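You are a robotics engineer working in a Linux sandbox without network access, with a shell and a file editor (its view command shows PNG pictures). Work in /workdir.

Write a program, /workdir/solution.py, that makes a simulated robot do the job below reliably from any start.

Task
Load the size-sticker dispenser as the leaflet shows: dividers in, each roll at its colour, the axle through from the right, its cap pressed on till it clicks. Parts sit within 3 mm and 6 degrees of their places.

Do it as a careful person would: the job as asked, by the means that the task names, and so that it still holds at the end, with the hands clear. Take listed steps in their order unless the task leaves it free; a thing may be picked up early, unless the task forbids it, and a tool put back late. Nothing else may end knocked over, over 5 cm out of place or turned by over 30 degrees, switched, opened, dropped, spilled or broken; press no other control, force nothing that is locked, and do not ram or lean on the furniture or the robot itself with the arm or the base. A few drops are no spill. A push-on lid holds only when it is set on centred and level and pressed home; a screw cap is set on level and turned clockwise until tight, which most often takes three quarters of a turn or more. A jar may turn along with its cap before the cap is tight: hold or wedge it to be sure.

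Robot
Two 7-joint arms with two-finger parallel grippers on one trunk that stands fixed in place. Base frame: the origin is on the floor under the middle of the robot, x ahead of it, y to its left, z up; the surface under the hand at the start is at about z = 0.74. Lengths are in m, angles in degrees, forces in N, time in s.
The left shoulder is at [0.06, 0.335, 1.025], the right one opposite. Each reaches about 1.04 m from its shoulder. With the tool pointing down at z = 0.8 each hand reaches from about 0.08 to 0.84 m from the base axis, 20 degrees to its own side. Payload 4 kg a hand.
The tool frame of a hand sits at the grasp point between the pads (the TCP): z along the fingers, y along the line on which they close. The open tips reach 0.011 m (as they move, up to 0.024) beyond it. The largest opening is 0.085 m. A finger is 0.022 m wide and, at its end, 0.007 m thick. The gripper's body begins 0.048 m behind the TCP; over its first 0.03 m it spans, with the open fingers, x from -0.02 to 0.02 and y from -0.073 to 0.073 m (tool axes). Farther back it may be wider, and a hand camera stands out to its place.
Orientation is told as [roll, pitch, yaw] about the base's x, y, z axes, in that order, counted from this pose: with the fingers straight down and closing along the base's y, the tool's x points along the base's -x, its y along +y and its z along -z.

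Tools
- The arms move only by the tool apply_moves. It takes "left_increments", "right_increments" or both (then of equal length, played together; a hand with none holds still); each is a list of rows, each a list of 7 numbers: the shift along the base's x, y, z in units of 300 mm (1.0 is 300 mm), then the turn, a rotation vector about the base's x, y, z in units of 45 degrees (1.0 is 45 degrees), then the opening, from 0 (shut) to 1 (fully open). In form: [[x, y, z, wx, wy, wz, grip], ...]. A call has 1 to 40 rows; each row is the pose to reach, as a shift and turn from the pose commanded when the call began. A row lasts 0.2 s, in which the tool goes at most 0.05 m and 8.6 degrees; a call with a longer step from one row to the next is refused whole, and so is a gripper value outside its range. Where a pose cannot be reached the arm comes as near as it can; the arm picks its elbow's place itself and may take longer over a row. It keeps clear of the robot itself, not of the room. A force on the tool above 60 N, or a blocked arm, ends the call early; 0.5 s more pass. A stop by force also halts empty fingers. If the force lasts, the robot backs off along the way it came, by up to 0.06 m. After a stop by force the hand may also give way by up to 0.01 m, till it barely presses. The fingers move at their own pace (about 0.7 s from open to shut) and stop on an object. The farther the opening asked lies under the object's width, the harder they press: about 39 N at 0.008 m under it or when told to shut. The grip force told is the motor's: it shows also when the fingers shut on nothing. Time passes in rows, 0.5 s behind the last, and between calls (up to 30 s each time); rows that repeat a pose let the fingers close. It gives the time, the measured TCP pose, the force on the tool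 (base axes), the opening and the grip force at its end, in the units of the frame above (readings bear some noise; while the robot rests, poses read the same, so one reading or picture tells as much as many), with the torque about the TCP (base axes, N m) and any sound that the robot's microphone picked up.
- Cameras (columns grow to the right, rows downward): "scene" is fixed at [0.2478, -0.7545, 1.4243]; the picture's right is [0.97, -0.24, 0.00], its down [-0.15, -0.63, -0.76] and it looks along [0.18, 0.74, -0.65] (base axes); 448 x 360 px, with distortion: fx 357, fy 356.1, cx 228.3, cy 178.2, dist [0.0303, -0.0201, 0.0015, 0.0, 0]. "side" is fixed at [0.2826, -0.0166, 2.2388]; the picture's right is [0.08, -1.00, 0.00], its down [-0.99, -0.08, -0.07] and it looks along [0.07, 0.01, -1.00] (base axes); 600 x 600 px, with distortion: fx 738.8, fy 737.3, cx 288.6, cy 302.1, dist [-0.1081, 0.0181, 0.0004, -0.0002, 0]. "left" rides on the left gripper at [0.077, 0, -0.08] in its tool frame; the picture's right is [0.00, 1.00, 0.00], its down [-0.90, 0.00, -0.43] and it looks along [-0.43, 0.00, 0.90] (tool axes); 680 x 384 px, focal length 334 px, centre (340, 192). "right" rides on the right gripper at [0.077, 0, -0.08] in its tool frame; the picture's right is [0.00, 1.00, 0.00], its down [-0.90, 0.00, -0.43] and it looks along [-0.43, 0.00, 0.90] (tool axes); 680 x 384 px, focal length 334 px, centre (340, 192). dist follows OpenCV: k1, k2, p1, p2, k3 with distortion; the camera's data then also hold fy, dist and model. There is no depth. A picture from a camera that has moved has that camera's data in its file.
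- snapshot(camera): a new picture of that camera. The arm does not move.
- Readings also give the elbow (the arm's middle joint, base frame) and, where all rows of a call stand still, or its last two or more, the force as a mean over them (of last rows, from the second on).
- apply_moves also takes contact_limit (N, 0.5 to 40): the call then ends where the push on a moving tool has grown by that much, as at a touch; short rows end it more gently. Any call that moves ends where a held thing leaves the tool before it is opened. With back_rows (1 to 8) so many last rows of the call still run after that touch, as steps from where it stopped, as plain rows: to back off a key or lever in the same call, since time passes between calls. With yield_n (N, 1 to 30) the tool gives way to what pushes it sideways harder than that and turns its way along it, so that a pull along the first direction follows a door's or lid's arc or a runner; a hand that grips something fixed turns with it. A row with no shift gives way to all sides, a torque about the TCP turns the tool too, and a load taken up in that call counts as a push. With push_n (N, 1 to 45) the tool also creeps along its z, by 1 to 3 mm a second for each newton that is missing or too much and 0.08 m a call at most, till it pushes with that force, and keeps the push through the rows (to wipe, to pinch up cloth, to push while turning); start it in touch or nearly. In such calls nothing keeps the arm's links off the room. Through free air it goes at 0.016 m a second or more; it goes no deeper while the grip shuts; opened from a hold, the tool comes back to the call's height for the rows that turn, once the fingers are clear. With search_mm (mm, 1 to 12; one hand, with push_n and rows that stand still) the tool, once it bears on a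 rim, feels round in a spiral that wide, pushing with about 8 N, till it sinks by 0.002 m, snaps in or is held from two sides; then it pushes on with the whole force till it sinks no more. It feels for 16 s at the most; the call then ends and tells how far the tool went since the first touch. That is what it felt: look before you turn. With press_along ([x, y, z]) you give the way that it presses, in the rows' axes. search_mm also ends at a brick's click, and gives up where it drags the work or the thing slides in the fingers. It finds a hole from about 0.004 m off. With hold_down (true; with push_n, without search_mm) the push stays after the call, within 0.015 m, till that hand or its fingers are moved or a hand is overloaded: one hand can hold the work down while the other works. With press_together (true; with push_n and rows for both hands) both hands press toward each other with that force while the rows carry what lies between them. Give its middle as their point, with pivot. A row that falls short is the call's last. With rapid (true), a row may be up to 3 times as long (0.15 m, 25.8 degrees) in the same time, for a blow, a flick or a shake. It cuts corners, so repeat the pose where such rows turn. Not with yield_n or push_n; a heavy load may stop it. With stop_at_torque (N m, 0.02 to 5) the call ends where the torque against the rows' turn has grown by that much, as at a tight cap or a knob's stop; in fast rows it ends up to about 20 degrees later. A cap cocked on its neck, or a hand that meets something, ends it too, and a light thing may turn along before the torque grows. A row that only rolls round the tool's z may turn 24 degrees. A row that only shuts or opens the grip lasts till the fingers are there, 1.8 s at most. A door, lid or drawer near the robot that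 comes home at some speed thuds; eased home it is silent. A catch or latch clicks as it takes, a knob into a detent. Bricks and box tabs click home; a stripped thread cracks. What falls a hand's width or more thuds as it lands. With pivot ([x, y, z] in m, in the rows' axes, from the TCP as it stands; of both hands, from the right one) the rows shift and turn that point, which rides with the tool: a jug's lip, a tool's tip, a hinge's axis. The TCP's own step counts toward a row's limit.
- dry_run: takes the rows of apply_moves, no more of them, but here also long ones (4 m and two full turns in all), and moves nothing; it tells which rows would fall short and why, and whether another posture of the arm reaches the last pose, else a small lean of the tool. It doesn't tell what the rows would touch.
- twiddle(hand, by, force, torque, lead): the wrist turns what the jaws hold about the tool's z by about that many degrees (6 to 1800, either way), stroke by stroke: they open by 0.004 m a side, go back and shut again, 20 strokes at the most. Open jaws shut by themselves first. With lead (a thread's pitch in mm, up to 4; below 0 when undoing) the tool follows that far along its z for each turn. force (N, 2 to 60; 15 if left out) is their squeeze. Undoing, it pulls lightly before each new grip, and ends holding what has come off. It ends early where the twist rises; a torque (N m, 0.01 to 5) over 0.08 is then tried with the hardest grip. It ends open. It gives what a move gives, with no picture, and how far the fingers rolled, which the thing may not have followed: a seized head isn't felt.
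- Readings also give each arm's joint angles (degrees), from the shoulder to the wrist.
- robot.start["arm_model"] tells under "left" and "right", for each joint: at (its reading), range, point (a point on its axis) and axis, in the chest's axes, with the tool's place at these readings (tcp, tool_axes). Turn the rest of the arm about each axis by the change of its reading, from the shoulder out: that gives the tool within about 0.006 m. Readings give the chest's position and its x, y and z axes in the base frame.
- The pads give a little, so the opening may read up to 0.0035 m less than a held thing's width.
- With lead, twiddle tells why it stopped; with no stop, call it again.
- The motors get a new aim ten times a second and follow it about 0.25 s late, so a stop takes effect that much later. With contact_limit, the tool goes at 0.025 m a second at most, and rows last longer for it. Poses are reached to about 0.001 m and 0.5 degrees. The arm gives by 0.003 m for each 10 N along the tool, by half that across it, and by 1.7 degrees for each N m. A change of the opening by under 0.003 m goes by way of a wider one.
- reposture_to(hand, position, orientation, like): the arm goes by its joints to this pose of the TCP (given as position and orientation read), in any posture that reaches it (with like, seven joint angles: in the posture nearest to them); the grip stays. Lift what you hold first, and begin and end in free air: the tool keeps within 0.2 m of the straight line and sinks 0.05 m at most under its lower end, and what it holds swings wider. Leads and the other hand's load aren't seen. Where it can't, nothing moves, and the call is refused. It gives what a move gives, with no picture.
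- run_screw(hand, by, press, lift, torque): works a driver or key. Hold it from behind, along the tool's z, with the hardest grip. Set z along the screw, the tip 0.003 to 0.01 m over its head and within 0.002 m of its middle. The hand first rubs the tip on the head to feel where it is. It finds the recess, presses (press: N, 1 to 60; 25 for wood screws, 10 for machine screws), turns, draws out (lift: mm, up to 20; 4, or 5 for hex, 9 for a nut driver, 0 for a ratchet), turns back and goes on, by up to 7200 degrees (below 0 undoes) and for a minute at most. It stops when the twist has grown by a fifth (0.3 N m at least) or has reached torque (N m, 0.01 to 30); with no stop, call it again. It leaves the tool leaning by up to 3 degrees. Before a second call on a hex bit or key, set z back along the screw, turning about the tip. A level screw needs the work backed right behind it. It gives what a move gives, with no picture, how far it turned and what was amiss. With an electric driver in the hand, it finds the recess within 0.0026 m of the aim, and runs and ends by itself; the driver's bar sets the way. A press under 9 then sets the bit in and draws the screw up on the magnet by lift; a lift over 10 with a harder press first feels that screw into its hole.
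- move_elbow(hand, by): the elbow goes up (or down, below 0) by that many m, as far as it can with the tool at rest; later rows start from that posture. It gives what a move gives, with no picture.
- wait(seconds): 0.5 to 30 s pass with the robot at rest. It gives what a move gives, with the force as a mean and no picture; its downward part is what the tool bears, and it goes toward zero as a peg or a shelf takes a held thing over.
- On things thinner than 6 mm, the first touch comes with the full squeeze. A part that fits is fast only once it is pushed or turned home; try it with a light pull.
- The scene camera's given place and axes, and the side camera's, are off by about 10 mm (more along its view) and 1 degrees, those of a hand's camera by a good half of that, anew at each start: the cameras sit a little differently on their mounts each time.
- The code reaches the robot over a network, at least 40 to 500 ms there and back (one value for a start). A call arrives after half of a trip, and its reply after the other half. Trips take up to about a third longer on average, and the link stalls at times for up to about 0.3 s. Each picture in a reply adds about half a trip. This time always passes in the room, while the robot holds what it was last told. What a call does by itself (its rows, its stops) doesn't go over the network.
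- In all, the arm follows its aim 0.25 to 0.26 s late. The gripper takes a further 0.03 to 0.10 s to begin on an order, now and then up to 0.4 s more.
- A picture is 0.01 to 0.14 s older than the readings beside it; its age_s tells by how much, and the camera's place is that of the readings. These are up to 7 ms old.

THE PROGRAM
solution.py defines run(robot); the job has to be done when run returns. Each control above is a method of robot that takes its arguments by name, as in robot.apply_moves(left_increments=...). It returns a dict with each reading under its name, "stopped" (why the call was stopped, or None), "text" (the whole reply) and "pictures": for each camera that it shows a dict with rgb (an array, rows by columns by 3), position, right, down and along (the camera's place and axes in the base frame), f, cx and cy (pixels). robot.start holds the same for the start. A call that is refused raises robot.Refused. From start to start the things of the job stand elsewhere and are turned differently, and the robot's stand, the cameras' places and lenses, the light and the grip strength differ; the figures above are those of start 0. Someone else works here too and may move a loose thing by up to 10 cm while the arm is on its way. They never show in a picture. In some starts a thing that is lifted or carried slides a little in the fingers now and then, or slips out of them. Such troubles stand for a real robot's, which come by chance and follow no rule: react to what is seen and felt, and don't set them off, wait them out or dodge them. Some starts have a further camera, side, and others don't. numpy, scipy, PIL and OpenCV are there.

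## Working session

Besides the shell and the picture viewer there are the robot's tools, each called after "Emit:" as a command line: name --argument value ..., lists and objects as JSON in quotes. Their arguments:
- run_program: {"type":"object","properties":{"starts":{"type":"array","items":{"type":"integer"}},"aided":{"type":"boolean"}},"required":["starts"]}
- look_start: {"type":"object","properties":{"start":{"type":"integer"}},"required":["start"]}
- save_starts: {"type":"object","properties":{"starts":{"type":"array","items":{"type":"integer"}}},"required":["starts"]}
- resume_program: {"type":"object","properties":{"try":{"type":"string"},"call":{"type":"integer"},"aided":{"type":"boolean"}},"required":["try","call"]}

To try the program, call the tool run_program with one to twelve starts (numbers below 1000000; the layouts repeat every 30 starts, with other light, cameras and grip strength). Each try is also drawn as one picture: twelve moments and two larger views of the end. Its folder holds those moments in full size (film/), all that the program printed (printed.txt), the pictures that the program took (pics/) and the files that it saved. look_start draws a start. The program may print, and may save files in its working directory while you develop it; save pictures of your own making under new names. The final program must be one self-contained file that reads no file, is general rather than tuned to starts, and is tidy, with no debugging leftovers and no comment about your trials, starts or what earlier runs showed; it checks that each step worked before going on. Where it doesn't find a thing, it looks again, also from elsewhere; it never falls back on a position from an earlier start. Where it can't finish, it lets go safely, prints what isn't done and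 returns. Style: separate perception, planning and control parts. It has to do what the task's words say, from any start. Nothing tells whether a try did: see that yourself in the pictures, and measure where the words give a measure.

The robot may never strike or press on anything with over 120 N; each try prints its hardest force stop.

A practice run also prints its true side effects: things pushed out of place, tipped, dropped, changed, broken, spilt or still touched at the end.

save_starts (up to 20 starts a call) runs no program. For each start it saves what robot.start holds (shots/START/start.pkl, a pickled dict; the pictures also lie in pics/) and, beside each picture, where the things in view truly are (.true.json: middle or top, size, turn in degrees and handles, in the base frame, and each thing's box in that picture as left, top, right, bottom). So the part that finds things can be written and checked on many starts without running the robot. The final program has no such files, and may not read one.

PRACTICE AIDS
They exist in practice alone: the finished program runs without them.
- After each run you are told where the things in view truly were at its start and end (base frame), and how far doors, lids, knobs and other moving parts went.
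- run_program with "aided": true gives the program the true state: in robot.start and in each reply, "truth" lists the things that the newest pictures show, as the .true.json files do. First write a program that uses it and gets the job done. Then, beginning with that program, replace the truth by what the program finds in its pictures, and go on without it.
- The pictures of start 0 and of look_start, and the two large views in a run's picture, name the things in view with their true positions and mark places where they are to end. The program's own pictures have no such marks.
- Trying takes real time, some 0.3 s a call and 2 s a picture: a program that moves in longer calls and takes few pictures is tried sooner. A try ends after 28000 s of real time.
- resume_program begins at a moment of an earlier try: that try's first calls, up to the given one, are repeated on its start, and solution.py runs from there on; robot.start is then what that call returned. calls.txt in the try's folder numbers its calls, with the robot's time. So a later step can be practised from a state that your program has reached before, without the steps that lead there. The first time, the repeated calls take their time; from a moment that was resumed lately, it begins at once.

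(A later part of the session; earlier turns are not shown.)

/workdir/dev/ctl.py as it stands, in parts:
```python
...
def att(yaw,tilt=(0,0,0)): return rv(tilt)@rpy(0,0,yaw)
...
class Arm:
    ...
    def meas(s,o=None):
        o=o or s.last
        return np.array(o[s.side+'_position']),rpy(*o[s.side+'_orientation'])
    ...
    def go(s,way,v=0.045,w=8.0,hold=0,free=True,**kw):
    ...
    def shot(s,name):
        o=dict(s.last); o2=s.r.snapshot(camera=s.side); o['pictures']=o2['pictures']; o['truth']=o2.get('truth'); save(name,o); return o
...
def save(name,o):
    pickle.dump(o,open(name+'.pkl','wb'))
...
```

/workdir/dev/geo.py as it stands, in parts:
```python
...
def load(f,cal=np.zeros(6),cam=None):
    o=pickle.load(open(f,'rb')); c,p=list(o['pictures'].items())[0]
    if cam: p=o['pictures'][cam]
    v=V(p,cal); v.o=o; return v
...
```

```bash
cd /workdir && python3 - <<'E'
import json,glob,pickle
for s in range(30):
    o=pickle.load(open(f'shots/{s}/start.pkl','rb'))
    T={}
    for f in glob.glob(f'shots/{s}/pics/*.true.json'):
        for t in json.load(open(f))['things']: T[t['name']]=t
    print(s,T['sticker kit board']['centre'][:2],list(o['pictures']),o['left_position'],o['right_position'],T['dispenser leaflet']['centre'],T['dispenser leaflet']['yaw'],[n for n in T if 'sticker' not in n and n not in('divider','axle','end cap','dispenser leaflet')])
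E
cat > dev/aided3.py <<'E'
class Spy:
    def __init__(s,r): s.r=r; s.start=r.start; s.log=[]; s.tag=''; s.T=r.start['truth']
    def __getattr__(s,n):
        f=getattr(s.r,n)
        def g(**kw):
            o=f(**kw); s.T=o.get('truth') or s.T
            s.log.append((s.tag,n,{k:v for k,v in o.items() if k!='pictures'})); return o
        return g
def run(robot):
    robot=Spy(robot)
    try: job(robot)
    finally: save('log',robot.log)
def job(robot):
    R=Arm(robot,'right'); L=Arm(robot,'left')
    park={'left':[0.33,0.47,1.05],'right':[0.33,-0.55,1.05]}
    Y180=att(180)
    def where(name,p=None):
        c=[np.array(t['centre']) for t in robot.T if name in t['name']]
        if not c: return p
        return c[0] if p is None else min(c,key=lambda x:np.linalg.norm(x-p))
    B=where('kit board')*[1,1,0]+[0,0,0.749]
    D=B+[0.05,0,0]
    L.go([(park['left'],Y180)]); R.go([(None,Y180)])
    cur=[R]
    def reach(a,p): return np.hypot(p[0]-0.06,p[1]-(0.335 if a is L else -0.335))
    def use(ps):
        a=min((R,L),key=lambda a:max(reach(a,p) for p in ps)-(0.05 if a is cur[0] else 0))
        if a is not cur[0]:
            cur[0].go([(cur[0].p*[1,1,0]+[0,0,0.98],),(park[cur[0].side],)]); cur[0]=a
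        return a
    def seat(a,goal,Y,entry,tol):
        U=np.array([0,0,1.])
        for t,dy in enumerate([0,0.0006,-0.0006]):
            g=goal+[0,dy,0]
            a.go([(g+U*(entry+0.006),Y),(g+U*(entry+0.002),Y,None,0.0007)])
            a.go([(g+U*(entry-0.003),Y,None,0.0008),(g+U*-0.002,None,None,0.005)],contact_limit=3,free=False)
            e=a.meas()[0]-goal; print('  height',e*1000)
            if e[2]<tol: return True
        return False
    def held(a): return a.last[a.side+'_grip_width']>0.002
    for k in range(5):
        robot.tag='div%d'%k
        src=B+[-0.06,0.2+0.04*k,0]; dst=D+[0,-0.064+0.032*k,0.008]
        a=use([src,dst]); print(robot.tag,a.side)
        a.go([(src+[0,0,0.17],Y180,0.25)]); c=where('divider',src+[0,0,0.039])
        if np.linalg.norm(c-src-[0,0,0.039])>0.003: print('MOVED',c-src); a.shot('moved%d'%k); continue
        a.go([(src+[0,0,0.084],),(src+[0,0,0.078],None,None,0.002)]); a.go([(None,None,0)],free=False); off=a.meas()[0]-src; off[1]=0
        a.go([(src+[0,0,0.175],)])
        if held(a): a.go([(dst+off+[0,0,0.089],),(dst+off+[0,0,0.04],)])
        if not held(a): print('LOST'); a.shot('lost%d'%k); continue
        if not seat(a,dst+off,Y180,0.021,0.003): print('NOT SEATED'); a.shot('ns%d'%k)
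        a.go([(None,None,0.2),(dst+[0,0,0.17],)],v=0.04)
    for k,col in enumerate(['red','yellow','green','blue','purple','orange']):
        robot.tag=col
        src=s0=B+[0.1,dict(red=.27,yellow=-.34,green=-.2,blue=.34,purple=-.27,orange=.2)[col],0.028]; dst=D+[0,0.08-0.032*k,0.038]
        a=use([src,dst]); Y=att(270 if a is R else 90); print(robot.tag,a.side)
        a.go([(a.p*[1,1,0]+[0,0,0.93],),(src+[0,0,0.1],Y,0.9)]); src=where(col+' sticker',src)
        if np.linalg.norm(src-s0)>0.003: print('MOVED',src-s0); a.shot('moved'+col); a.go([(src+[0,0,0.1],)])
        a.go([(src+[0,0,0.017],),(src+[0,0,0.011],None,None,0.002)])
        a.go([(None,None,0.0)],free=False); off=a.meas()[0]-src; off[0]=0
        a.go([(src+[0,0,0.125],)])
        if held(a): a.go([(dst+off+[0,0,0.105],),(dst+off+[0,0,0.088],)])
        if not held(a): print('LOST'); a.shot('lost'+col); continue
        if not seat(a,dst+off,Y,0.076,0.004): print('NOT SEATED'); a.shot('ns'+col)
        a.go([(None,None,0.76),(dst+[0,0,0.13],)],v=0.04)
    use([[0.06,-0.5]]); robot.tag='axle'
    Y=att(270); H=D+[0,-0.098,0.038]
    src=B+[-0.0605,-0.255-0.105,0.018]
    R.go([(R.p*[1,1,0]+[0,0,0.93],),(src+[0,0,0.15],Y,0.6)]); print(where('axle',src)-src)
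    R.go([(src+[0,-0.002,0.017],),(src+[0,-0.002,0.011],None,None,0.0015)]); R.go([(None,None,0.0)],free=False); off=R.meas()[0]-src; off[0]=0
    R.go([(src+off+[0,0,0.03],)],v=0.015); off=off+[0,-0.22,0]; P=H+off+[0,0,0.0005]
    if held(R): R.go([(P+[0,-0.02,0.04],),(P+[0,-0.012,0],),(P+[0,-0.003,0],Y,None,0.001)],v=0.03)
    if held(R):
        o=R.go([(P+[0,0.008,0],Y,None,0.001),(P+[0,0.188,0],Y,None,0.005),(P+[0,0.2,0],Y,None,0.001),(P+[0,0.215,0],Y,None,0.002)],contact_limit=4,free=False); print('axle in',R.meas()[0]-P)
    else: print('LOST'); R.shot('lostaxle')
    robot.tag='cap'
    C=C0=B+[-0.0995,0.06,0.011]
    L.go([(B+[-0.1,0.2,0.2],att(270),0.55),(C+[0,0.003,0.1],)]); C=where('end cap',C)
    if np.linalg.norm(C-C0)>0.003: print('MOVED',C-C0); L.shot('movedcap'); L.go([(C+[0,0.003,0.1],)])
    L.go([(C+[0,0.003,0.023],),(C+[0,0.003,0.017],None,None,0.0015)]); L.go([(None,None,0)],free=False)
    off=L.meas()[0]-C; off[0]=0
    E=D+[0,0.112+0.01,0.038]+off
    L.go([(C+off+[0,0,0.1],),(C+off+[0,0.1,0.1],),(E+[0,0.02,0.08],),(E+[0,0.01,0.0],),(E+[0,0.003,0],Y,None,0.001)])
    if not held(L): print('LOST'); L.shot('lostcap'); return
    L.go([(E+[0,-0.016,0],Y,None,0.001)],contact_limit=4,free=False); print('cap on',L.meas()[0]-E)
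    for i in range(7):
        rows=lambda d:[[0,d/0.3*min(1,(i+1)/2),0,0,0,0,0] for i in range(3)]
        o=robot.apply_moves(left_increments=rows(-0.002),right_increments=rows(0.002)); print(o['left_ft_force'],o['right_ft_force'],o.get('heard'))
        if o.get('heard'): break
    i+=1; o=robot.apply_moves(left_increments=rows(0.002*i-0.002),right_increments=rows(-0.002*i+0.002)); print(o['left_ft_force'],o['right_ft_force'],o.get('heard'))
    rows=[[0,0,0,0,0,0,0.5]]+[[0,0,0.1*(i+1),0,0,0,0.5] for i in range(3)]
    o=robot.apply_moves(left_increments=rows,right_increments=rows); print(o.get('heard'))
E
cat dev/ctl.py dev/aided3.py > solution.py
sed -i "s/m=re.search(r'row (\\\\d+)',o\['stopped'\]); i=min(int(m.group(1)),len(ch))-1/m=re.search(r'row (\\\\d+)',o['stopped']); i=min(int(m.group(1)) if m else 99,len(ch))-1/; s/print('   STOP',(o\['stopped'\] or '')\[:18\].*/print('   STOP',o['stopped'] if 'as was asked' not in (o['stopped'] or '') else '')/" solution.py; grep -n "STOP\|re.search" solution.py
```

```text
60:                print('   STOP',o['stopped'] if 'as was asked' not in (o['stopped'] or '') else '')
64:                    m=re.search(r'row (\d+)',o['stopped']); i=min(int(m.group(1)) if m else 99,len(ch))-1Traceback (most recent call last):
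  File "<stdin>", line 7, in <module>
KeyError: 'sticker kit board'
```

```bash
cd /workdir && python3 - <<'E'
import json,glob,pickle
for s in range(30):
    o=pickle.load(open(f'shots/{s}/start.pkl','rb'))
    T={}
    for f in glob.glob(f'shots/{s}/pics/*.true.json'):
        for t in json.load(open(f))['things']: T[t['name']]=t
    print(s,T['sticker dispenser']['centre'][:2],'board' if 'sticker kit board' in T else 'NOBOARD',list(o['pictures']),o['left_position'],o['right_position'],T['dispenser leaflet']['centre'],T['dispenser leaflet']['yaw'],[n for n in T if 'sticker' not in n and n not in('divider','axle','end cap','dispenser leaflet')])
E
sed -i "s/B=where('kit board')\*\[1,1,0\]+\[0,0,0.749\]/B=where('sticker dispenser')*[1,1,0]+[-0.041,0,0.749]/" dev/aided3.py solution.py
```

```text
Traceback (most recent call last):
  File "<stdin>", line 7, in <module>
KeyError: 'sticker dispenser'
```

```bash
cd /workdir && python3 - <<'E'
import json,glob,pickle
for s in range(30):
    o=pickle.load(open(f'shots/{s}/start.pkl','rb'))
    T={}
    for f in glob.glob(f'shots/{s}/pics/*.true.json'):
        for t in json.load(open(f))['things']: T[t['name']]=t
    g=lambda n:T[n]['centre'][:2] if n in T else None
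    print(s,g('sticker dispenser'),g('sticker kit board'),g('orange sticker roll'),g('end cap'),list(o['pictures']),o['left_position'],o['right_position'],g('dispenser leaflet'),len(T))
E
```

```text
0 None None [0.49, 0.14] [0.291, 0.0] ['scene', 'right', 'left', 'side'] [0.5088, 0.5546, 1.0188] [0.3758, 0.0194, 1.0774] None 12
1 [0.531, -0.26] [0.49, -0.26] [0.59, -0.06] [0.391, -0.2] ['scene', 'right', 'left', 'side'] [0.5255, 0.1382, 1.0153] [0.4207, -0.1857, 1.0874] None 12
2 [0.531, -0.16] [0.49, -0.16] [0.59, 0.04] [0.391, -0.1] ['scene', 'right', 'left', 'side'] [0.4189, 0.1894, 1.0797] [0.5128, -0.1797, 1.0068] [0.774, -0.16] 12
3 [0.531, -0.16] [0.49, -0.16] [0.59, 0.04] [0.391, -0.1] ['scene', 'right', 'left', 'side'] [0.4807, 0.2536, 1.0087] [0.521, -0.1549, 1.0209] [0.8, -0.083] 12
4 [0.481, -0.26] [0.44, -0.26] [0.54, -0.06] [0.341, -0.2] ['scene', 'right', 'left', 'side'] [0.4255, 0.1747, 1.0735] [0.5149, -0.3579, 1.0224] [0.749, -0.279] 12
5 [0.481, -0.16] [0.44, -0.16] [0.54, 0.04] [0.341, -0.1] ['scene', 'right', 'left', 'side'] [0.4191, 0.1891, 1.0999] [0.45, -0.0939, 1.0529] [0.76, -0.086] 12
6 [0.531, -0.11] [0.49, -0.11] [0.59, 0.09] [0.391, -0.05] ['scene', 'right', 'left', 'side'] [0.4836, 0.3968, 1.0789] [0.5267, -0.133, 1.004] [0.809, -0.064] 12
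7 [0.531, -0.16] [0.49, -0.16] [0.59, 0.04] [0.391, -0.1] ['scene', 'right', 'left', 'side'] [0.499, 0.2147, 1.0321] [0.5201, -0.1562, 1.0026] [0.783, -0.261] 12
8 [0.481, -0.16] [0.44, -0.16] [0.54, 0.04] [0.341, -0.1] ['scene', 'right', 'left', 'side'] [0.478, 0.2583, 1.0665] [0.4436, -0.121, 1.059] None 12
9 None None [0.49, 0.04] [0.291, -0.1] ['scene', 'right', 'left', 'side'] [0.5458, 0.3846, 0.9946] [0.533, -0.1061, 1.0167] [0.696, -0.169] 12
10 [0.431, -0.21] [0.39, -0.21] [0.49, -0.01] [0.291, -0.15] ['scene', 'right', 'left', 'side'] [0.4037, 0.22, 1.0902] [0.4137, -0.2011, 1.0867] [0.716, -0.202] 12
11 [0.481, -0.11] [0.44, -0.11] [0.54, 0.09] [0.341, -0.05] ['scene', 'right', 'left', 'side'] [0.535, 0.4165, 1.0547] [0.453, -0.0783, 1.0465] None 12
12 [0.431, -0.26] [0.39, -0.26] [0.49, -0.06] [0.291, -0.2] ['scene', 'right', 'left', 'side'] [0.4331, 0.1545, 1.091] [0.4935, -0.2281, 0.993] [0.702, -0.324] 12
13 [0.431, -0.16] [0.39, -0.16] [0.49, 0.04] [0.291, -0.1] ['scene', 'right', 'left', 'side'] [0.4175, 0.1926, 1.0842] [0.4524, -0.0826, 1.0883] [0.695, -0.264] 12
14 [0.481, -0.06] [0.44, -0.06] [0.54, 0.14] [0.341, 0.0] ['scene', 'right', 'left', 'side'] [0.515, 0.4718, 1.0533] [0.3762, 0.0098, 1.0244] None 12
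15 [0.481, -0.11] [0.44, -0.11] [0.54, 0.09] [0.341, -0.05] ['scene', 'right', 'left', 'side'] [0.5021, 0.3757, 1.0329] [0.3734, -0.0448, 1.0336] None 12
16 [0.531, -0.16] [0.49, -0.16] [0.59, 0.04] [0.391, -0.1] ['scene', 'right', 'left', 'side'] [0.4608, 0.2878, 1.1003] [0.4395, -0.1357, 1.0578] None 12
17 [0.431, -0.11] [0.39, -0.11] [0.49, 0.09] [0.291, -0.05] ['scene', 'right', 'left', 'side'] [0.4704, 0.4147, 1.0701] [0.3738, -0.0405, 1.0273] None 12
18 [0.531, -0.16] [0.49, -0.16] [0.59, 0.04] [0.391, -0.1] ['scene', 'right', 'left', 'side'] [0.4591, 0.2909, 1.0271] [0.4419, -0.1269, 1.0707] None 12
19 [0.531, -0.16] [0.49, -0.16] [0.59, 0.04] [0.391, -0.1] ['scene', 'right', 'left', 'side'] [0.467, 0.2777, 1.0175] [0.4355, -0.1477, 1.0939] None 12
20 [0.431, -0.11] [0.39, -0.11] [0.49, 0.09] [0.291, -0.05] ['scene', 'right', 'left', 'side'] [0.51, 0.3648, 1.0604] [0.3754, -0.0273, 1.0318] None 12
21 [0.531, -0.16] [0.49, -0.16] [0.59, 0.04] [0.391, -0.1] ['scene', 'right', 'left', 'side'] [0.4649, 0.2819, 1.0306] [0.5141, -0.1757, 1.0466] [0.806, -0.173] 12
22 [0.531, -0.16] [0.49, -0.16] [0.59, 0.04] [0.391, -0.1] ['scene', 'right', 'left', 'side'] [0.4576, 0.2934, 1.0801] [0.5027, -0.2063, 1.0192] [0.811, -0.123] 12
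23 [0.481, -0.11] [0.44, -0.11] [0.54, 0.09] [0.341, -0.05] ['scene', 'right', 'left', 'side'] [0.4476, 0.3828, 1.0558] [0.3728, -0.0506, 1.0528] None 12
24 [0.531, -0.16] [0.49, -0.16] [0.59, 0.04] [0.391, -0.1] ['scene', 'right', 'left', 'side'] [0.5316, 0.3331, 0.9982] [0.4414, -0.1291, 1.0546] None 12
25 [0.481, -0.16] [0.44, -0.16] [0.54, 0.04] [0.341, -0.1] ['scene', 'right', 'left', 'side'] [0.4604, 0.2877, 1.0997] [0.4404, -0.1322, 1.0946] None 12
26 [0.431, -0.16] [0.39, -0.16] [0.49, 0.04] [0.291, -0.1] ['scene', 'right', 'left', 'side'] [0.4469, 0.31, 1.0535] [0.451, -0.0897, 1.0504] [0.703, -0.103] 12
27 [0.431, -0.16] [0.39, -0.16] [0.49, 0.04] [0.291, -0.1] ['scene', 'right', 'left', 'side'] [0.47, 0.2726, 1.0241] [0.4508, -0.09, 1.0459] [0.687, -0.124] 12
28 [0.531, -0.11] [0.49, -0.11] [0.59, 0.09] [0.391, -0.05] ['scene', 'right', 'left', 'side'] [0.5011, 0.3768, 1.0429] [0.5219, -0.1519, 1.0099] [0.81, -0.156] 12
29 [0.431, -0.21] [0.39, -0.21] [0.49, -0.01] [0.291, -0.15] ['scene', 'right', 'left', 'side'] [0.4276, 0.1688, 1.0935] [0.5053, -0.2004, 0.9946] [0.699, -0.231] 12
```

```bash
cd /workdir && sed -i "s/B=where('sticker dispenser')\*\[1,1,0\]+\[-0.041,0,0.749\]/B=where('orange sticker')-[0.1,0.2,0.028]/" dev/aided3.py solution.py && grep -n "B=where" solution.py
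```

```text
122:    B=where('orange sticker')-[0.1,0.2,0.028]
```

Emit:
run_program --starts '[31,42,60,36,44,10]' --aided true

```text
start 31: the program ran to its end; ended at 299 s after 146 calls; force stops 0; side effects: none; picture: runs/014_start31/film.png
truly, at the start (base frame, m): red sticker roll middle [0.59, 0.01, 0.777], turned 0.0 degrees; yellow sticker roll middle [0.59, -0.6, 0.777], turned 0.0 degrees; green sticker roll middle [0.59, -0.46, 0.777], turned 0.0 degrees; blue sticker roll middle [0.59, 0.08, 0.777], turned 0.0 degrees; purple sticker roll middle [0.59, -0.53, 0.777], turned 0.0 degrees; orange sticker roll middle [0.59, -0.06, 0.777], turned 0.0 degrees; divider middle [0.43, 0.1, 0.788], turned -90.0 degrees; divider middle [0.43, 0.06, 0.788], turned -90.0 degrees; divider middle [0.43, 0.02, 0.788], turned -90.0 degrees; divider middle [0.43, -0.02, 0.788], turned -90.0 degrees; divider middle [0.43, -0.06, 0.788], turned -90.0 degrees; axle middle [0.429, -0.515, 0.767], turned -180.0 degrees; end cap middle [0.391, -0.2, 0.76], turned 0.0 degrees; sticker dispenser middle [0.531, -0.26, 0.779], turned -90.0 degrees; sticker kit board middle [0.49, -0.26, 0.755], turned -90.0 degrees; red heater lead middle [0.64, 0.32, 0.743]
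truly, at the end (base frame, m): red sticker roll middle [0.544, -0.179, 0.787], turned 105.0 degrees; yellow sticker roll middle [0.206, -0.069, 0.058], turned 80.0 degrees; green sticker roll middle [0.628, -0.194, 0.777], turned 69.0 degrees; blue sticker roll middle [0.54, -0.293, 0.788], turned 180.0 degrees; purple sticker roll middle [0.541, -0.401, 0.761], turned -90.0 degrees; orange sticker roll middle [0.54, -0.34, 0.837], turned -46.0 degrees; divider middle [0.432, 0.1, 0.788], turned -90.0 degrees; divider middle [0.539, -0.213, 0.796], turned -90.0 degrees; divider middle [0.54, -0.245, 0.796], turned -90.0 degrees; divider middle [0.54, -0.277, 0.796], turned -90.0 degrees; divider middle [0.539, -0.309, 0.796], turned -90.0 degrees; axle middle [0.541, -0.323, 0.787], turned -176.0 degrees; end cap middle [0.542, -0.119, 0.759], turned 76.0 degrees; sticker dispenser middle [0.531, -0.245, 0.779], turned -90.0 degrees; sticker kit board middle [0.49, -0.26, 0.755], turned -90.0 degrees; dispenser leaflet middle [0.809, -0.312, 0.873], turned -100.0 degrees
div0 right
   STOP 
  height [-0.3  0.1  0.2]
div1 right
   STOP 
  height [ 0.  -0.1  5.5]
   STOP 
  height [0.  0.5 5.6]
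   STOP 
  height [ 0.1 -0.2 20.8]
NOT SEATED
div2 right
   STOP 
  height [0.4 0.2 0.1]
div3 right
   STOP 
  height [ 0.1 -0.1  0.3]
div4 right
LOST
red right
   STOP stopped in row 1 (right hand): the held thing left the tool; the commanded pose is now the measured one
   STOP 
  height [-0.5 -0.4 45.6]
   STOP 
  height [-0.1  0.9 46.5]
   STOP 
  height [ 0.2 -1.6 45.4]
NOT SEATED
yellow right
   STOP 
  height [-0.4  0.3 57.5]
   STOP 
  height [ 0.2  0.9 57.5]
   STOP 
  height [ 0.4 -0.4 57.2]
NOT SEATED
green right
   SHORT (array([ 4.3, -5. , 12.7]), array([-0.3, -1. , -0.3]))
   SHORT (array([ 3. , -0.8,  4.9]), array([-0.2, -0.5, -0.3]))
   EXTRA ['heard: thud']
   STOP 
  height [-6.5  5.8 56.7]
   SHORT (array([-7. ,  5.4,  0. ]), array([0.39, 1.6 , 0.61]))
   STOP 
  height [-0.3  0.9 58. ]
   STOP 
  height [ 0.4 -0.6 58.5]
NOT SEATED
blue right
MOVED [ 0.01   0.003 -0.012]
   STOP 
  height [-0.3 -0.5 60.2]
   STOP 
  height [-0.5  0.2 59.8]
   STOP 
  height [-0.3 -0.6 59.8]
NOT SEATED
purple right
   SHORT (array([ 2. , -0.9, 11.8]), array([-0. , -0.6, -0.1]))
   SHORT (array([ -0.5, -10.1,  -3.2]), array([-1.5,  0.3, -0.2]))
   STOP 
  height [ -0.5 -11.8  75. ]
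   SHORT (array([ 0.7, -5.7, -0.2]), array([-1.6 ,  0.21, -0.4 ]))
   STOP 
  height [ 1.  -4.  76.8]
   STOP 
  height [-0.2 -0.6 75.2]
NOT SEATED
orange right
   STOP 
  height [ 0.3 -0.5 49.9]
   STOP 
  height [ 0.2  0.4 49.9]
   STOP 
  height [-0.1  0.  49.9]
NOT SEATED
[-0.0005  0.106   0.    ]
   STOP 
axle in [0.     0.15   0.0003]
   STOP 
cap on [ 0.0009  0.0011 -0.0007]
[-0.3, 3.1, 0.7] [-0.2, -2.9, -0.3] None
[-0.6, 7.0, 2.3] [0.3, -4.7, -0.1] None
[-2.1, 9.0, 2.2] [-0.5, -8.2, -0.5] None
[-1.7, 12.0, 1.7] [-0.7, -10.8, 0.9] None
[-3.7, 15.3, 3.4] [-0.4, -13.0, -0.4] None
[-3.9, 18.5, 4.4] [-1.8, -15.3, -0.5] None
[-5.5, 20.1, 4.7] [-0.1, -18.7, -0.6] None
[0.3, 3.0, -1.0] [-0.3, -3.5, -0.9] None
None

start 42: the program ran to its end; ended at 264 s after 111 calls; force stops 0; side effects: none; picture: runs/014_start42/film.png
truly, at the start (base frame, m): red sticker roll middle [0.49, 0.01, 0.777], turned 0.0 degrees; yellow sticker roll middle [0.49, -0.6, 0.777], turned 0.0 degrees; green sticker roll middle [0.49, -0.46, 0.777], turned 0.0 degrees; blue sticker roll middle [0.49, 0.08, 0.777], turned 0.0 degrees; purple sticker roll middle [0.49, -0.53, 0.777], turned 0.0 degrees; orange sticker roll middle [0.49, -0.06, 0.777], turned 0.0 degrees; divider middle [0.33, 0.1, 0.788], turned -90.0 degrees; divider middle [0.33, 0.06, 0.788], turned -90.0 degrees; divider middle [0.33, 0.02, 0.788], turned -90.0 degrees; divider middle [0.33, -0.02, 0.788], turned -90.0 degrees; divider middle [0.33, -0.06, 0.788], turned -90.0 degrees; axle middle [0.329, -0.515, 0.767], turned -180.0 degrees; end cap middle [0.291, -0.2, 0.76], turned 0.0 degrees; sticker dispenser middle [0.431, -0.26, 0.779], turned -90.0 degrees; sticker kit board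 middle [0.39, -0.26, 0.755], turned -90.0 degrees; dispenser leaflet middle [0.702, -0.324, 0.873], turned -85.0 degrees
truly, at the end (base frame, m): red sticker roll middle [0.489, 0.01, 0.777], turned 0.0 degrees; yellow sticker roll middle [0.44, -0.212, 0.788], turned 12.0 degrees; green sticker roll middle [0.44, -0.244, 0.788], turned 1.0 degrees; blue sticker roll middle [0.44, -0.276, 0.788], turned -1.0 degrees; purple sticker roll middle [0.578, -0.324, 0.758], turned 27.0 degrees; orange sticker roll middle [0.44, -0.341, 0.788], turned 0.0 degrees; divider middle [0.44, -0.196, 0.796], turned -90.0 degrees; divider middle [0.44, -0.228, 0.796], turned -90.0 degrees; divider middle [0.44, -0.26, 0.796], turned -90.0 degrees; divider middle [0.44, -0.292, 0.796], turned -90.0 degrees; divider middle [0.44, -0.324, 0.796], turned -90.0 degrees; axle middle [0.44, -0.264, 0.787], turned -180.0 degrees; end cap middle [0.44, -0.152, 0.787], turned 0.0 degrees; sticker dispenser middle [0.431, -0.26, 0.779], turned -90.0 degrees; sticker kit board middle [0.39, -0.26, 0.755], turned -90.0 degrees; dispenser leaflet middle [0.702, -0.324, 0.873], turned -85.0 degrees
div0 right
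   STOP 
  height [-0.1  0.   4.4]
   STOP 
  height [0.2 0.  4.1]
   STOP 
  height [0.3 0.2 4.1]
NOT SEATED
div1 right
   STOP 
  height [ 0.4  0.1 -0.2]
div2 right
   STOP 
  height [-0.4 -0.1 -0.2]
div3 right
   STOP 
  height [0.1 0.3 0.1]
div4 right
   STOP 
  height [ 0.  -0.2  0. ]
red right
   STOP stopped in row 3 (right hand): the held thing left the tool; the commanded pose is now the measured one
LOST
yellow right
   STOP 
  height [-0.2  0.4  0.7]
green right
   STOP 
  height [ 0.1 -0.3  1.3]
blue right
   STOP 
  height [0.2 0.2 1.5]
purple right
   STOP stopped in row 7 (right hand): the held thing left the tool; the commanded pose is now the measured one
LOST
orange right
   STOP 
  height [-0.8 -0.1 50.5]
   STOP 
  height [0.3 0.6 1. ]
[-0.0005  0.105   0.    ]
   STOP 
axle in [0.0007 0.2102 0.0003]
   STOP 
cap on [-0.0002 -0.013  -0.0003]
[-0.1, 3.9, 0.4] [-0.5, -5.3, 0.0] None
[0.6, 8.1, 1.8] [-0.8, -7.7, 0.4] None
[-0.4, 10.7, 2.5] [-1.0, -11.1, -0.4] snap
[0.6, 2.7, 0.3] [-1.5, -3.0, 0.1] None
None

start 60: the program ran to its end; ended at 292 s after 114 calls; force stops 0; side effects: none; picture: runs/014_start60/film.png
truly, at the start (base frame, m): red sticker roll middle [0.49, 0.21, 0.777], turned 0.0 degrees; yellow sticker roll middle [0.49, -0.4, 0.777], turned 0.0 degrees; green sticker roll middle [0.49, -0.26, 0.777], turned 0.0 degrees; blue sticker roll middle [0.49, 0.28, 0.777], turned 0.0 degrees; purple sticker roll middle [0.49, -0.33, 0.777], turned 0.0 degrees; orange sticker roll middle [0.49, 0.14, 0.777], turned 0.0 degrees; divider middle [0.33, 0.3, 0.788], turned -90.0 degrees; divider middle [0.33, 0.26, 0.788], turned -90.0 degrees; divider middle [0.33, 0.22, 0.788], turned -90.0 degrees; divider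 middle [0.33, 0.18, 0.788], turned -90.0 degrees; divider middle [0.33, 0.14, 0.788], turned -90.0 degrees; axle middle [0.329, -0.315, 0.767], turned 180.0 degrees; end cap middle [0.291, 0.0, 0.76], turned 0.0 degrees; sticker dispenser middle [0.431, -0.06, 0.779], turned -90.0 degrees; sticker kit board middle [0.39, -0.06, 0.755], turned -90.0 degrees; red heater lead middle [0.54, 0.52, 0.743]
truly, at the end (base frame, m): red sticker roll middle [0.44, 0.02, 0.788], turned 0.0 degrees; yellow sticker roll middle [0.44, -0.013, 0.788], turned -1.0 degrees; green sticker roll middle [0.44, -0.044, 0.788], turned 0.0 degrees; blue sticker roll middle [0.44, -0.076, 0.788], turned -180.0 degrees; purple sticker roll middle [0.44, -0.107, 0.788], turned 0.0 degrees; orange sticker roll middle [0.44, -0.14, 0.788], turned 180.0 degrees; divider middle [0.44, 0.004, 0.796], turned -90.0 degrees; divider middle [0.44, -0.028, 0.796], turned -90.0 degrees; divider middle [0.44, -0.06, 0.796], turned -90.0 degrees; divider middle [0.44, -0.092, 0.796], turned -90.0 degrees; divider middle [0.44, -0.124, 0.796], turned -90.0 degrees; axle middle [0.44, -0.064, 0.787], turned -180.0 degrees; end cap middle [0.44, 0.048, 0.787], turned 0.0 degrees; sticker dispenser middle [0.431, -0.06, 0.779], turned -90.0 degrees; sticker kit board middle [0.39, -0.06, 0.755], turned -90.0 degrees; dispenser leaflet middle [0.709, -0.035, 0.873], turned -83.0 degrees
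div0 right
   STOP 
  height [ 0.5 -0.3  0.1]
div1 right
   STOP 
  height [-0.1  0.3  0.1]
div2 left
   STOP 
  height [0.  0.1 0. ]
div3 left
   STOP 
  height [ 0.6 -0.2  0.1]
div4 left
   STOP 
  height [ 0.4 -0.2  0. ]
red left
   STOP 
  height [ 0.  -0.3  0.6]
yellow right
   STOP 
  height [ 0.  -0.6  0.6]
green right
   STOP 
  height [0.  0.2 0.8]
blue left
   STOP 
  height [ 0.2 -0.3  0.6]
purple right
   STOP 
  height [0.  0.4 0.5]
orange right
   STOP 
  height [-0.1 -0.1  0.5]
[-0.0005  0.105   0.    ]
   STOP 
axle in [-0.0001  0.2098 -0.0003]
   STOP 
cap on [ 0.0007 -0.0133  0.0001]
[0.2, 3.8, 0.0] [0.1, -3.8, -0.1] None
[0.2, 6.3, 0.4] [-0.2, -7.0, -0.2] None
[0.6, 9.4, 0.8] [0.1, -8.6, 1.0] snap
[0.7, 4.0, 0.7] [0.3, -3.3, -0.2] None
None

start 36: the program ran to its end; ended at 307 s after 128 calls; force stops 0; side effects: none; picture: runs/014_start36/film.png
truly, at the start (base frame, m): red sticker roll middle [0.59, 0.16, 0.777], turned 0.0 degrees; yellow sticker roll middle [0.59, -0.45, 0.777], turned 0.0 degrees; green sticker roll middle [0.59, -0.31, 0.777], turned 0.0 degrees; blue sticker roll middle [0.59, 0.23, 0.777], turned 0.0 degrees; purple sticker roll middle [0.59, -0.38, 0.777], turned 0.0 degrees; orange sticker roll middle [0.59, 0.09, 0.777], turned 0.0 degrees; divider middle [0.43, 0.25, 0.788], turned -90.0 degrees; divider middle [0.43, 0.21, 0.788], turned -90.0 degrees; divider middle [0.43, 0.17, 0.788], turned -90.0 degrees; divider middle [0.43, 0.13, 0.788], turned -90.0 degrees; divider middle [0.43, 0.09, 0.788], turned -90.0 degrees; axle middle [0.429, -0.365, 0.767], turned 180.0 degrees; end cap middle [0.391, -0.05, 0.76], turned 0.0 degrees; sticker kit board middle [0.49, -0.11, 0.755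], turned -90.0 degrees; sticker dispenser middle [0.531, -0.11, 0.779], turned -90.0 degrees; red heater lead middle [0.64, 0.47, 0.743]
truly, at the end (base frame, m): red sticker roll middle [0.54, -0.031, 0.788], turned -180.0 degrees; yellow sticker roll middle [0.54, -0.063, 0.788], turned -179.0 degrees; green sticker roll middle [0.54, -0.094, 0.788], turned -180.0 degrees; blue sticker roll middle [0.54, -0.126, 0.788], turned -179.0 degrees; purple sticker roll middle [0.55, -0.248, 0.761], turned 90.0 degrees; orange sticker roll middle [0.54, -0.19, 0.788], turned 176.0 degrees; divider middle [0.54, -0.046, 0.796], turned -90.0 degrees; divider middle [0.54, -0.078, 0.796], turned -90.0 degrees; divider middle [0.54, -0.11, 0.796], turned -90.0 degrees; divider middle [0.539, -0.142, 0.796], turned -90.0 degrees; divider middle [0.54, -0.174, 0.796], turned -90.0 degrees; axle middle [0.54, -0.114, 0.787], turned 180.0 degrees; end cap middle [0.54, -0.002, 0.787], turned 0.0 degrees; sticker dispenser middle [0.531, -0.11, 0.779], turned -90.0 degrees; sticker kit board middle [0.49, -0.11, 0.755], turned -90.0 degrees; dispenser leaflet middle [0.809, -0.064, 0.873], turned -80.0 degrees
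div0 right
   STOP 
  height [ 0.2 -0.2 -0.2]
div1 right
   STOP 
  height [ 0.  -0.1  0.2]
div2 right
   STOP 
  height [-0.1  0.   5.9]
   STOP 
  height [-0.1  0.4  5.5]
   STOP 
  height [ 0.3 -0.6  5.6]
NOT SEATED
div3 right
   STOP 
  height [-0.7  0.   0.7]
div4 left
   STOP 
  height [0.5 0.1 6.8]
   STOP 
  height [0.4 0.4 6.8]
   STOP 
  height [ 0.5 -0.2  6.7]
NOT SEATED
red left
   STOP 
  height [ 0.  -0.2  0.9]
yellow right
   STOP 
  height [-0.3 -0.6  0.7]
green right
   STOP 
  height [-0.1  0.4  0.8]
blue left
   STOP 
  height [-0.1 -0.3  4.8]
   STOP 
  height [0.1 0.8 4.9]
   STOP 
  height [0. 0. 5.]
NOT SEATED
purple right
   STOP stopped in row 7 (right hand): the held thing left the tool; the commanded pose is now the measured one
LOST
orange right
   STOP 
  height [ 0.  -0.3  0.7]
[-0.0005  0.105   0.    ]
   STOP 
axle in [ 0.0003  0.2107 -0.0001]
   STOP 
cap on [-0.0001 -0.0132 -0.0003]
[0.0, 2.1, 0.6] [-0.4, -2.8, -0.6] None
[-0.5, 5.7, 0.6] [-1.0, -5.2, -0.2] None
[-0.7, 8.6, 0.5] [-1.9, -8.2, -0.3] None
[-0.5, 10.1, 0.6] [-0.7, -10.9, 0.0] snap
[0.4, 2.5, 0.2] [-0.1, -1.9, 0.0] None
None

start 44: the program ran to its end; ended at 281 s after 114 calls; force stops 0; side effects: none; picture: runs/014_start44/film.png
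truly, at the start (base frame, m): red sticker roll middle [0.54, 0.21, 0.777], turned 0.0 degrees; yellow sticker roll middle [0.54, -0.4, 0.777], turned 0.0 degrees; green sticker roll middle [0.54, -0.26, 0.777], turned 0.0 degrees; blue sticker roll middle [0.54, 0.28, 0.777], turned 0.0 degrees; purple sticker roll middle [0.54, -0.33, 0.777], turned 0.0 degrees; orange sticker roll middle [0.54, 0.14, 0.777], turned 0.0 degrees; divider middle [0.38, 0.3, 0.788], turned -90.0 degrees; divider middle [0.38, 0.26, 0.788], turned -90.0 degrees; divider middle [0.38, 0.22, 0.788], turned -90.0 degrees; divider middle [0.38, 0.18, 0.788], turned -90.0 degrees; divider middle [0.38, 0.14, 0.788], turned -90.0 degrees; axle middle [0.379, -0.315, 0.767], turned -180.0 degrees; end cap middle [0.341, 0.0, 0.76], turned 0.0 degrees; sticker kit board middle [0.44, -0.06, 0.755], turned -90.0 degrees; sticker dispenser middle [0.481, -0.06, 0.779], turned -90.0 degrees; red heater lead middle [0.59, 0.52, 0.743]
truly, at the end (base frame, m): red sticker roll middle [0.49, 0.019, 0.788], turned -177.0 degrees; yellow sticker roll middle [0.49, -0.012, 0.788], turned -179.0 degrees; green sticker roll middle [0.49, -0.044, 0.788], turned 176.0 degrees; blue sticker roll middle [0.49, -0.077, 0.788], turned -178.0 degrees; purple sticker roll middle [0.49, -0.107, 0.788], turned -178.0 degrees; orange sticker roll middle [0.49, -0.14, 0.788], turned 178.0 degrees; divider middle [0.489, 0.004, 0.796], turned -90.0 degrees; divider middle [0.49, -0.028, 0.796], turned -90.0 degrees; divider middle [0.49, -0.06, 0.796], turned -90.0 degrees; divider middle [0.489, -0.092, 0.796], turned -90.0 degrees; divider middle [0.49, -0.124, 0.796], turned -90.0 degrees; axle middle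 [0.49, -0.064, 0.787], turned 180.0 degrees; end cap middle [0.491, 0.048, 0.787], turned 0.0 degrees; sticker dispenser middle [0.481, -0.06, 0.779], turned -90.0 degrees; sticker kit board middle [0.44, -0.06, 0.755], turned -90.0 degrees; dispenser leaflet middle [0.762, -0.053, 0.873], turned -93.0 degrees
div0 right
   STOP 
  height [0.2 0.7 0.2]
div1 right
   STOP 
  height [-0.1 -0.2  0.2]
div2 left
   STOP 
  height [0.6 0.7 0.2]
div3 left
   STOP 
  height [ 0.3 -0.   0. ]
div4 left
   SHORT (array([ 3.4, -4.1,  2.3]), array([-0.1, -0.2, -0. ]))
   STOP 
  height [-0.2 -0.   0. ]
red left
   STOP 
  height [ 0.3 -0.3  0.7]
yellow right
   STOP 
  height [-0.3 -0.4  1.9]
green right
   STOP 
  height [-0.   0.   0.5]
blue left
   STOP 
  height [-0.  -1.6  0.6]
purple right
   STOP 
  height [-0.5  0.5  1.3]
orange right
   STOP 
  height [ 0.1 -0.8  0.7]
[-0.0005  0.105   0.    ]
   STOP 
axle in [-0.0003  0.2089  0.0007]
   STOP 
cap on [-0.0001 -0.0129 -0.0002]
[0.5, 4.7, 0.4] [0.4, -3.8, -1.1] None
[-1.1, 6.9, 0.6] [-0.2, -7.4, -1.7] None
[-1.8, 9.5, 2.2] [0.8, -10.1, -0.3] snap
[-0.1, 3.7, -1.5] [-0.1, -3.4, -0.6] None
None

start 10: the program ran to its end; ended at 254 s after 109 calls; force stops 0; side effects: none; picture: runs/014_start10/film.png
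truly, at the start (base frame, m): red sticker roll middle [0.49, 0.06, 0.777], turned 0.0 degrees; yellow sticker roll middle [0.49, -0.55, 0.777], turned 0.0 degrees; green sticker roll middle [0.49, -0.41, 0.777], turned 0.0 degrees; blue sticker roll middle [0.49, 0.13, 0.777], turned 0.0 degrees; purple sticker roll middle [0.49, -0.48, 0.777], turned 0.0 degrees; orange sticker roll middle [0.49, -0.01, 0.777], turned 0.0 degrees; divider middle [0.33, 0.15, 0.788], turned -90.0 degrees; divider middle [0.33, 0.11, 0.788], turned -90.0 degrees; divider middle [0.33, 0.07, 0.788], turned -90.0 degrees; divider middle [0.33, 0.03, 0.788], turned -90.0 degrees; divider middle [0.33, -0.01, 0.788], turned -90.0 degrees; axle middle [0.329, -0.465, 0.767], turned 180.0 degrees; end cap middle [0.291, -0.15, 0.76], turned 0.0 degrees; sticker dispenser middle [0.431, -0.21, 0.779], turned -90.0 degrees; sticker kit board middle [0.39, -0.21, 0.755], turned -90.0 degrees; dispenser leaflet middle [0.716, -0.202, 0.873], turned -90.0 degrees
truly, at the end (base frame, m): red sticker roll middle [0.44, -0.13, 0.788], turned -176.0 degrees; yellow sticker roll middle [0.44, -0.161, 0.788], turned 9.0 degrees; green sticker roll middle [0.44, -0.193, 0.788], turned -178.0 degrees; blue sticker roll middle [0.44, -0.225, 0.788], turned 173.0 degrees; purple sticker roll middle [0.44, -0.258, 0.788], turned 157.0 degrees; orange sticker roll middle [0.44, -0.288, 0.788], turned 174.0 degrees; divider middle [0.441, -0.146, 0.796], turned -90.0 degrees; divider middle [0.439, -0.178, 0.796], turned -90.0 degrees; divider middle [0.44, -0.21, 0.796], turned -90.0 degrees; divider middle [0.441, -0.242, 0.796], turned -90.0 degrees; divider middle [0.441, -0.274, 0.796], turned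 -90.0 degrees; axle middle [0.44, -0.213, 0.787], turned -180.0 degrees; end cap middle [0.44, -0.101, 0.787], turned 0.0 degrees; sticker dispenser middle [0.431, -0.21, 0.779], turned -90.0 degrees; sticker kit board middle [0.39, -0.21, 0.755], turned -90.0 degrees; dispenser leaflet middle [0.716, -0.202, 0.873], turned -90.0 degrees
div0 right
   STOP 
  height [0.6 0.  0. ]
div1 right
   STOP 
  height [ 0.3 -0.5 -0.2]
div2 right
   STOP 
  height [-0.4 -0.2  0. ]
div3 right
   STOP 
  height [-0.6  0.2 -0.2]
div4 right
   STOP 
  height [ 0.7  0.1 -0.1]
red right
   STOP 
  height [-0.1 -0.1  0.8]
yellow right
   STOP 
  height [0.  0.8 0.5]
green right
   STOP 
  height [0.1 0.9 0.4]
blue right
   STOP 
  height [ 0.1 -0.4  0.6]
purple right
   STOP 
  height [-0.1 -0.6  1. ]
orange right
   STOP 
  height [-0.1  0.9  0.5]
[-0.0005  0.105   0.    ]
   STOP 
axle in [0.0002 0.2099 0.0004]
   STOP 
cap on [ 0.0007 -0.0122 -0.0006]
[-0.7, 3.0, -0.3] [-0.8, -3.2, -1.4] None
[-1.1, 6.5, -0.1] [-0.2, -7.6, -0.5] None
[-1.7, 9.8, 1.8] [-1.6, -9.9, -0.3] snap
[0.1, 2.3, -1.8] [-1.0, -3.2, -0.9] None
None
```

```bash
cd /workdir && cat > dev/anlog.py <<'E'
import pickle,sys,numpy as np
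np.set_printoptions(precision=1,suppress=True,linewidth=200)
log=pickle.load(open(sys.argv[1]+'/log.pkl','rb'))
last={}; rel={}
for i,(tag,n,o) in enumerate(log):
    if 'time_s' not in o or 'left_position' not in o: continue
    out=[]
    T=o.get('truth') or []
    for side in('left','right'):
        w=o[side+'_grip_width']
        if o[side+'_gripper_force']>5 and w>0.002:
            p=np.array(o[side+'_position'])
            nm='divider' if tag.startswith('div') else {'axle':'axle','cap':'end cap' if side=='left' else 'axle'}.get(tag,tag+' st')
            c=[t for t in T if nm in t['name']]
            if c:
                t=min(c,key=lambda t:np.linalg.norm(np.array(t['centre'])-p-[0,0,-.03])); r=(np.array(t['centre'])-p)*1000
                k=(tag,side)
                if k not in rel or np.abs(r-rel[k][0]).max()>1.4 or abs(t['tilt']-rel[k][1])>0: out.append(f'{side} holds {nm} rel {r} tilt {t["tilt"]} yaw {t["yaw"]} w {w} f {o[side+"_gripper_force"]} z {p[2]}'); rel[k]=(r,t['tilt'])
    for t in T:
        if t['name'] in('sticker dispenser','sticker kit board','dispenser leaflet'):
            if t['name'] in last and (last[t['name']]['centre']!=t['centre'] or last[t['name']]['yaw']!=t['yaw']): out.append(f"{t['name']} moved to {t['centre']} {t['yaw']}")
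            last[t['name']]=t
    if o.get('heard'): out.append('heard '+str(o['heard']))
    if o['stopped'] and 'as was asked' not in o['stopped']: out.append(o['stopped'][:70]+str(o['right_position'])+str(o['left_position'])+str([(t['centre'],t['tilt']) for t in T if tag in t['name']]))
    if out: print(i+1,o['time_s'],tag,' | '.join(out))
E
for s in 31 42 36; do echo == $s; python3 dev/anlog.py runs/014_start$s; done
```

```text
== 31
7 16.5 div0 right holds divider rel [  0.6   0.  -39.5] tilt 0 yaw -90.0 w 0.0038 f 37.9 z 0.8275
15 32.3 div1 right holds divider rel [ -0.5   0.4 -38. ] tilt 0 yaw -90.0 w 0.0043 f 37.1 z 0.826
17 36.1 div1 right holds divider rel [ -0.7   0.  -43.7] tilt 0 yaw -90.0 w 0.0043 f 37.4 z 0.8737
28 57.2 div2 right holds divider rel [ -0.5  -0.2 -39.2] tilt 0 yaw -90.0 w 0.0038 f 37.6 z 0.8272
36 73.5 div3 right holds divider rel [ -0.1   0.4 -39.1] tilt 0 yaw -90.0 w 0.0039 f 37.3 z 0.8271
40 82.3 div3 right holds divider rel [ -0.2   0.1 -39.4] tilt 1 yaw -90.0 w 0.0039 f 37.9 z 0.8354
44 89.4 div4 right holds divider rel [  0.3   0.3 -39. ] tilt 0 yaw -90.0 w 0.0041 f 37.4 z 0.827
== 42
7 16.3 div0 right holds divider rel [  0.1  -0.2 -38.3] tilt 0 yaw -90.0 w 0.004 f 32.8 z 0.8263
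8 17.6 div0 right holds divider rel [  0.1  -0.1 -42.6] tilt 0 yaw -90.0 w 0.004 f 32.9 z 0.9246
20 44.2 div1 right holds divider rel [  0.6  -0.6 -38.8] tilt 0 yaw -90.0 w 0.0039 f 32.4 z 0.8268
28 60.5 div2 right holds divider rel [ -0.5   0.  -39. ] tilt 0 yaw -90.0 w 0.0041 f 32.6 z 0.827
36 77.8 div3 right holds divider rel [  0.4  -0.2 -39.2] tilt 0 yaw -90.0 w 0.0039 f 32.3 z 0.8272
44 96.0 div4 right holds divider rel [  0.5   0.1 -38.7] tilt 0 yaw -90.0 w 0.004 f 32.6 z 0.8267
52 114.5 red right holds red st rel [  0.1   0.5 -11.1] tilt 90 yaw 1.0 w 0.0561 f 35.8 z 0.7881
== 36
7 14.1 div0 right holds divider rel [  1.   -0.6 -39.5] tilt 0 yaw -90.0 w 0.004 f 26.7 z 0.8275
15 31.6 div1 right holds divider rel [ -1.1  -0.2 -39.3] tilt 0 yaw -90.0 w 0.004 f 26.7 z 0.8273
23 48.9 div2 right holds divider rel [ -0.4  -0.6 -38.9] tilt 0 yaw -90.0 w 0.0038 f 26.3 z 0.8269
25 52.8 div2 right holds divider rel [ -0.5  -0.5 -44.7] tilt 0 yaw -90.0 w 0.0038 f 26.6 z 0.8747
26 54.9 div2 right holds divider rel [ -0.3   0.2 -43.8] tilt 1 yaw -90.0 w 0.0038 f 27.1 z 0.8578
29 62.7 div2 right holds divider rel [ -0.3  -0.4 -44.4] tilt 0 yaw -90.0 w 0.0038 f 26.3 z 0.8404
36 74.7 div3 right holds divider rel [ -0.2   0.1 -38.3] tilt 0 yaw -90.0 w 0.0038 f 26.5 z 0.8263
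40 83.4 div3 right holds divider rel [  0.5   0.  -39. ] tilt 1 yaw -90.0 w 0.0038 f 26.4 z 0.835
45 95.6 div4 left holds divider rel [ -0.6   0.8 -39.1] tilt 0 yaw -90.0 w 0.004 f 26.5 z 0.8271
47 99.6 div4 left holds divider rel [  0.    0.2 -45.6] tilt 0 yaw -90.0 w 0.004 f 26.4 z 0.8756
58 123.1 red left holds red st rel [ -0.1  -0.2 -11.8] tilt 90 yaw 0.0 w 0.0559 f 29.8 z 0.7888
67 147.4 yellow right holds yellow st rel [  0.3  -0.3 -10.3] tilt 90 yaw -150.0 w 0.056 f 29.3 z 0.7873
75 166.0 green right holds green st rel [ -0.3   0.5 -11.3] tilt 90 yaw -175.0 w 0.056 f 29.8 z 0.7883
79 176.7 green right holds green st rel [  0.1   0.1 -11.1] tilt 91 yaw 157.0 w 0.056 f 30.0 z 0.7991
84 189.5 blue left holds blue st rel [  0.4  -0.2 -11.1] tilt 90 yaw 180.0 w 0.0559 f 29.6 z 0.7881
85 190.8 blue left holds blue st rel [ -0.3  -0.4 -15.2] tilt 90 yaw -17.0 w 0.0559 f 29.6 z 0.9032
90 207.6 blue left holds blue st rel [ -0.1   0.  -15. ] tilt 89 yaw -77.0 w 0.0559 f 30.1 z 0.803
92 214.9 blue left holds blue st rel [  0.   -0.2 -15.1] tilt 90 yaw -17.0 w 0.0559 f 29.2 z 0.8031
98 229.2 purple right holds purple st rel [  0.2  -0.2 -10.5] tilt 90 yaw -179.0 w 0.056 f 30.0 z 0.7875
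100 233.1 purple stopped in row 7 (right hand): the held thing left the tool; the comma[0.5405, -0.158, 0.8854][0.3317, 0.4692, 1.0496][([0.55, -0.248, 0.761], 180)]
104 238.8 orange right holds orange st rel [  0.2   0.2 -11.7] tilt 90 yaw 1.0 w 0.0561 f 29.9 z 0.7887
112 257.8 axle right holds axle rel [ -0.5 107.3 -10.8] tilt 90 yaw -180.0 w 0.0215 f 29.7 z 0.7778
117 283.7 cap right holds axle rel [ -0.3 106.6 -11.2] tilt 90 yaw 180.0 w 0.0215 f 30.4 z 0.7982
120 288.7 cap left holds end cap rel [  0.   -3.7 -17.6] tilt 90 yaw 1.0 w 0.0217 f 29.3 z 0.7776
125 302.0 cap left holds end cap rel [  0.6  -3.2 -17.2] tilt 89 yaw -6.0 w 0.0217 f 30.1 z 0.8042
126 303.2 cap left holds end cap rel [  0.3  -3.6 -17.6] tilt 90 yaw -4.0 w 0.0217 f 29.9 z 0.8046 | heard snapTraceback (most recent call last):
  File "/workdir/dev/anlog.py", line 24, in <module>
    if o['stopped'] and 'as was asked' not in o['stopped']: out.append(o['stopped'][:70]+str(o['right_position'])+str(o['left_position'])+str([(t['centre'],t['tilt']) for t in T if tag in t['name']]))
                                                                                                                                                            ~^^^^^^^^
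KeyError: 'tilt'
Traceback (most recent call last):
  File "/workdir/dev/anlog.py", line 24, in <module>
    if o['stopped'] and 'as was asked' not in o['stopped']: out.append(o['stopped'][:70]+str(o['right_position'])+str(o['left_position'])+str([(t['centre'],t['tilt']) for t in T if tag in t['name']]))
                                                                                                                                                            ~^^^^^^^^
KeyError: 'tilt'
```

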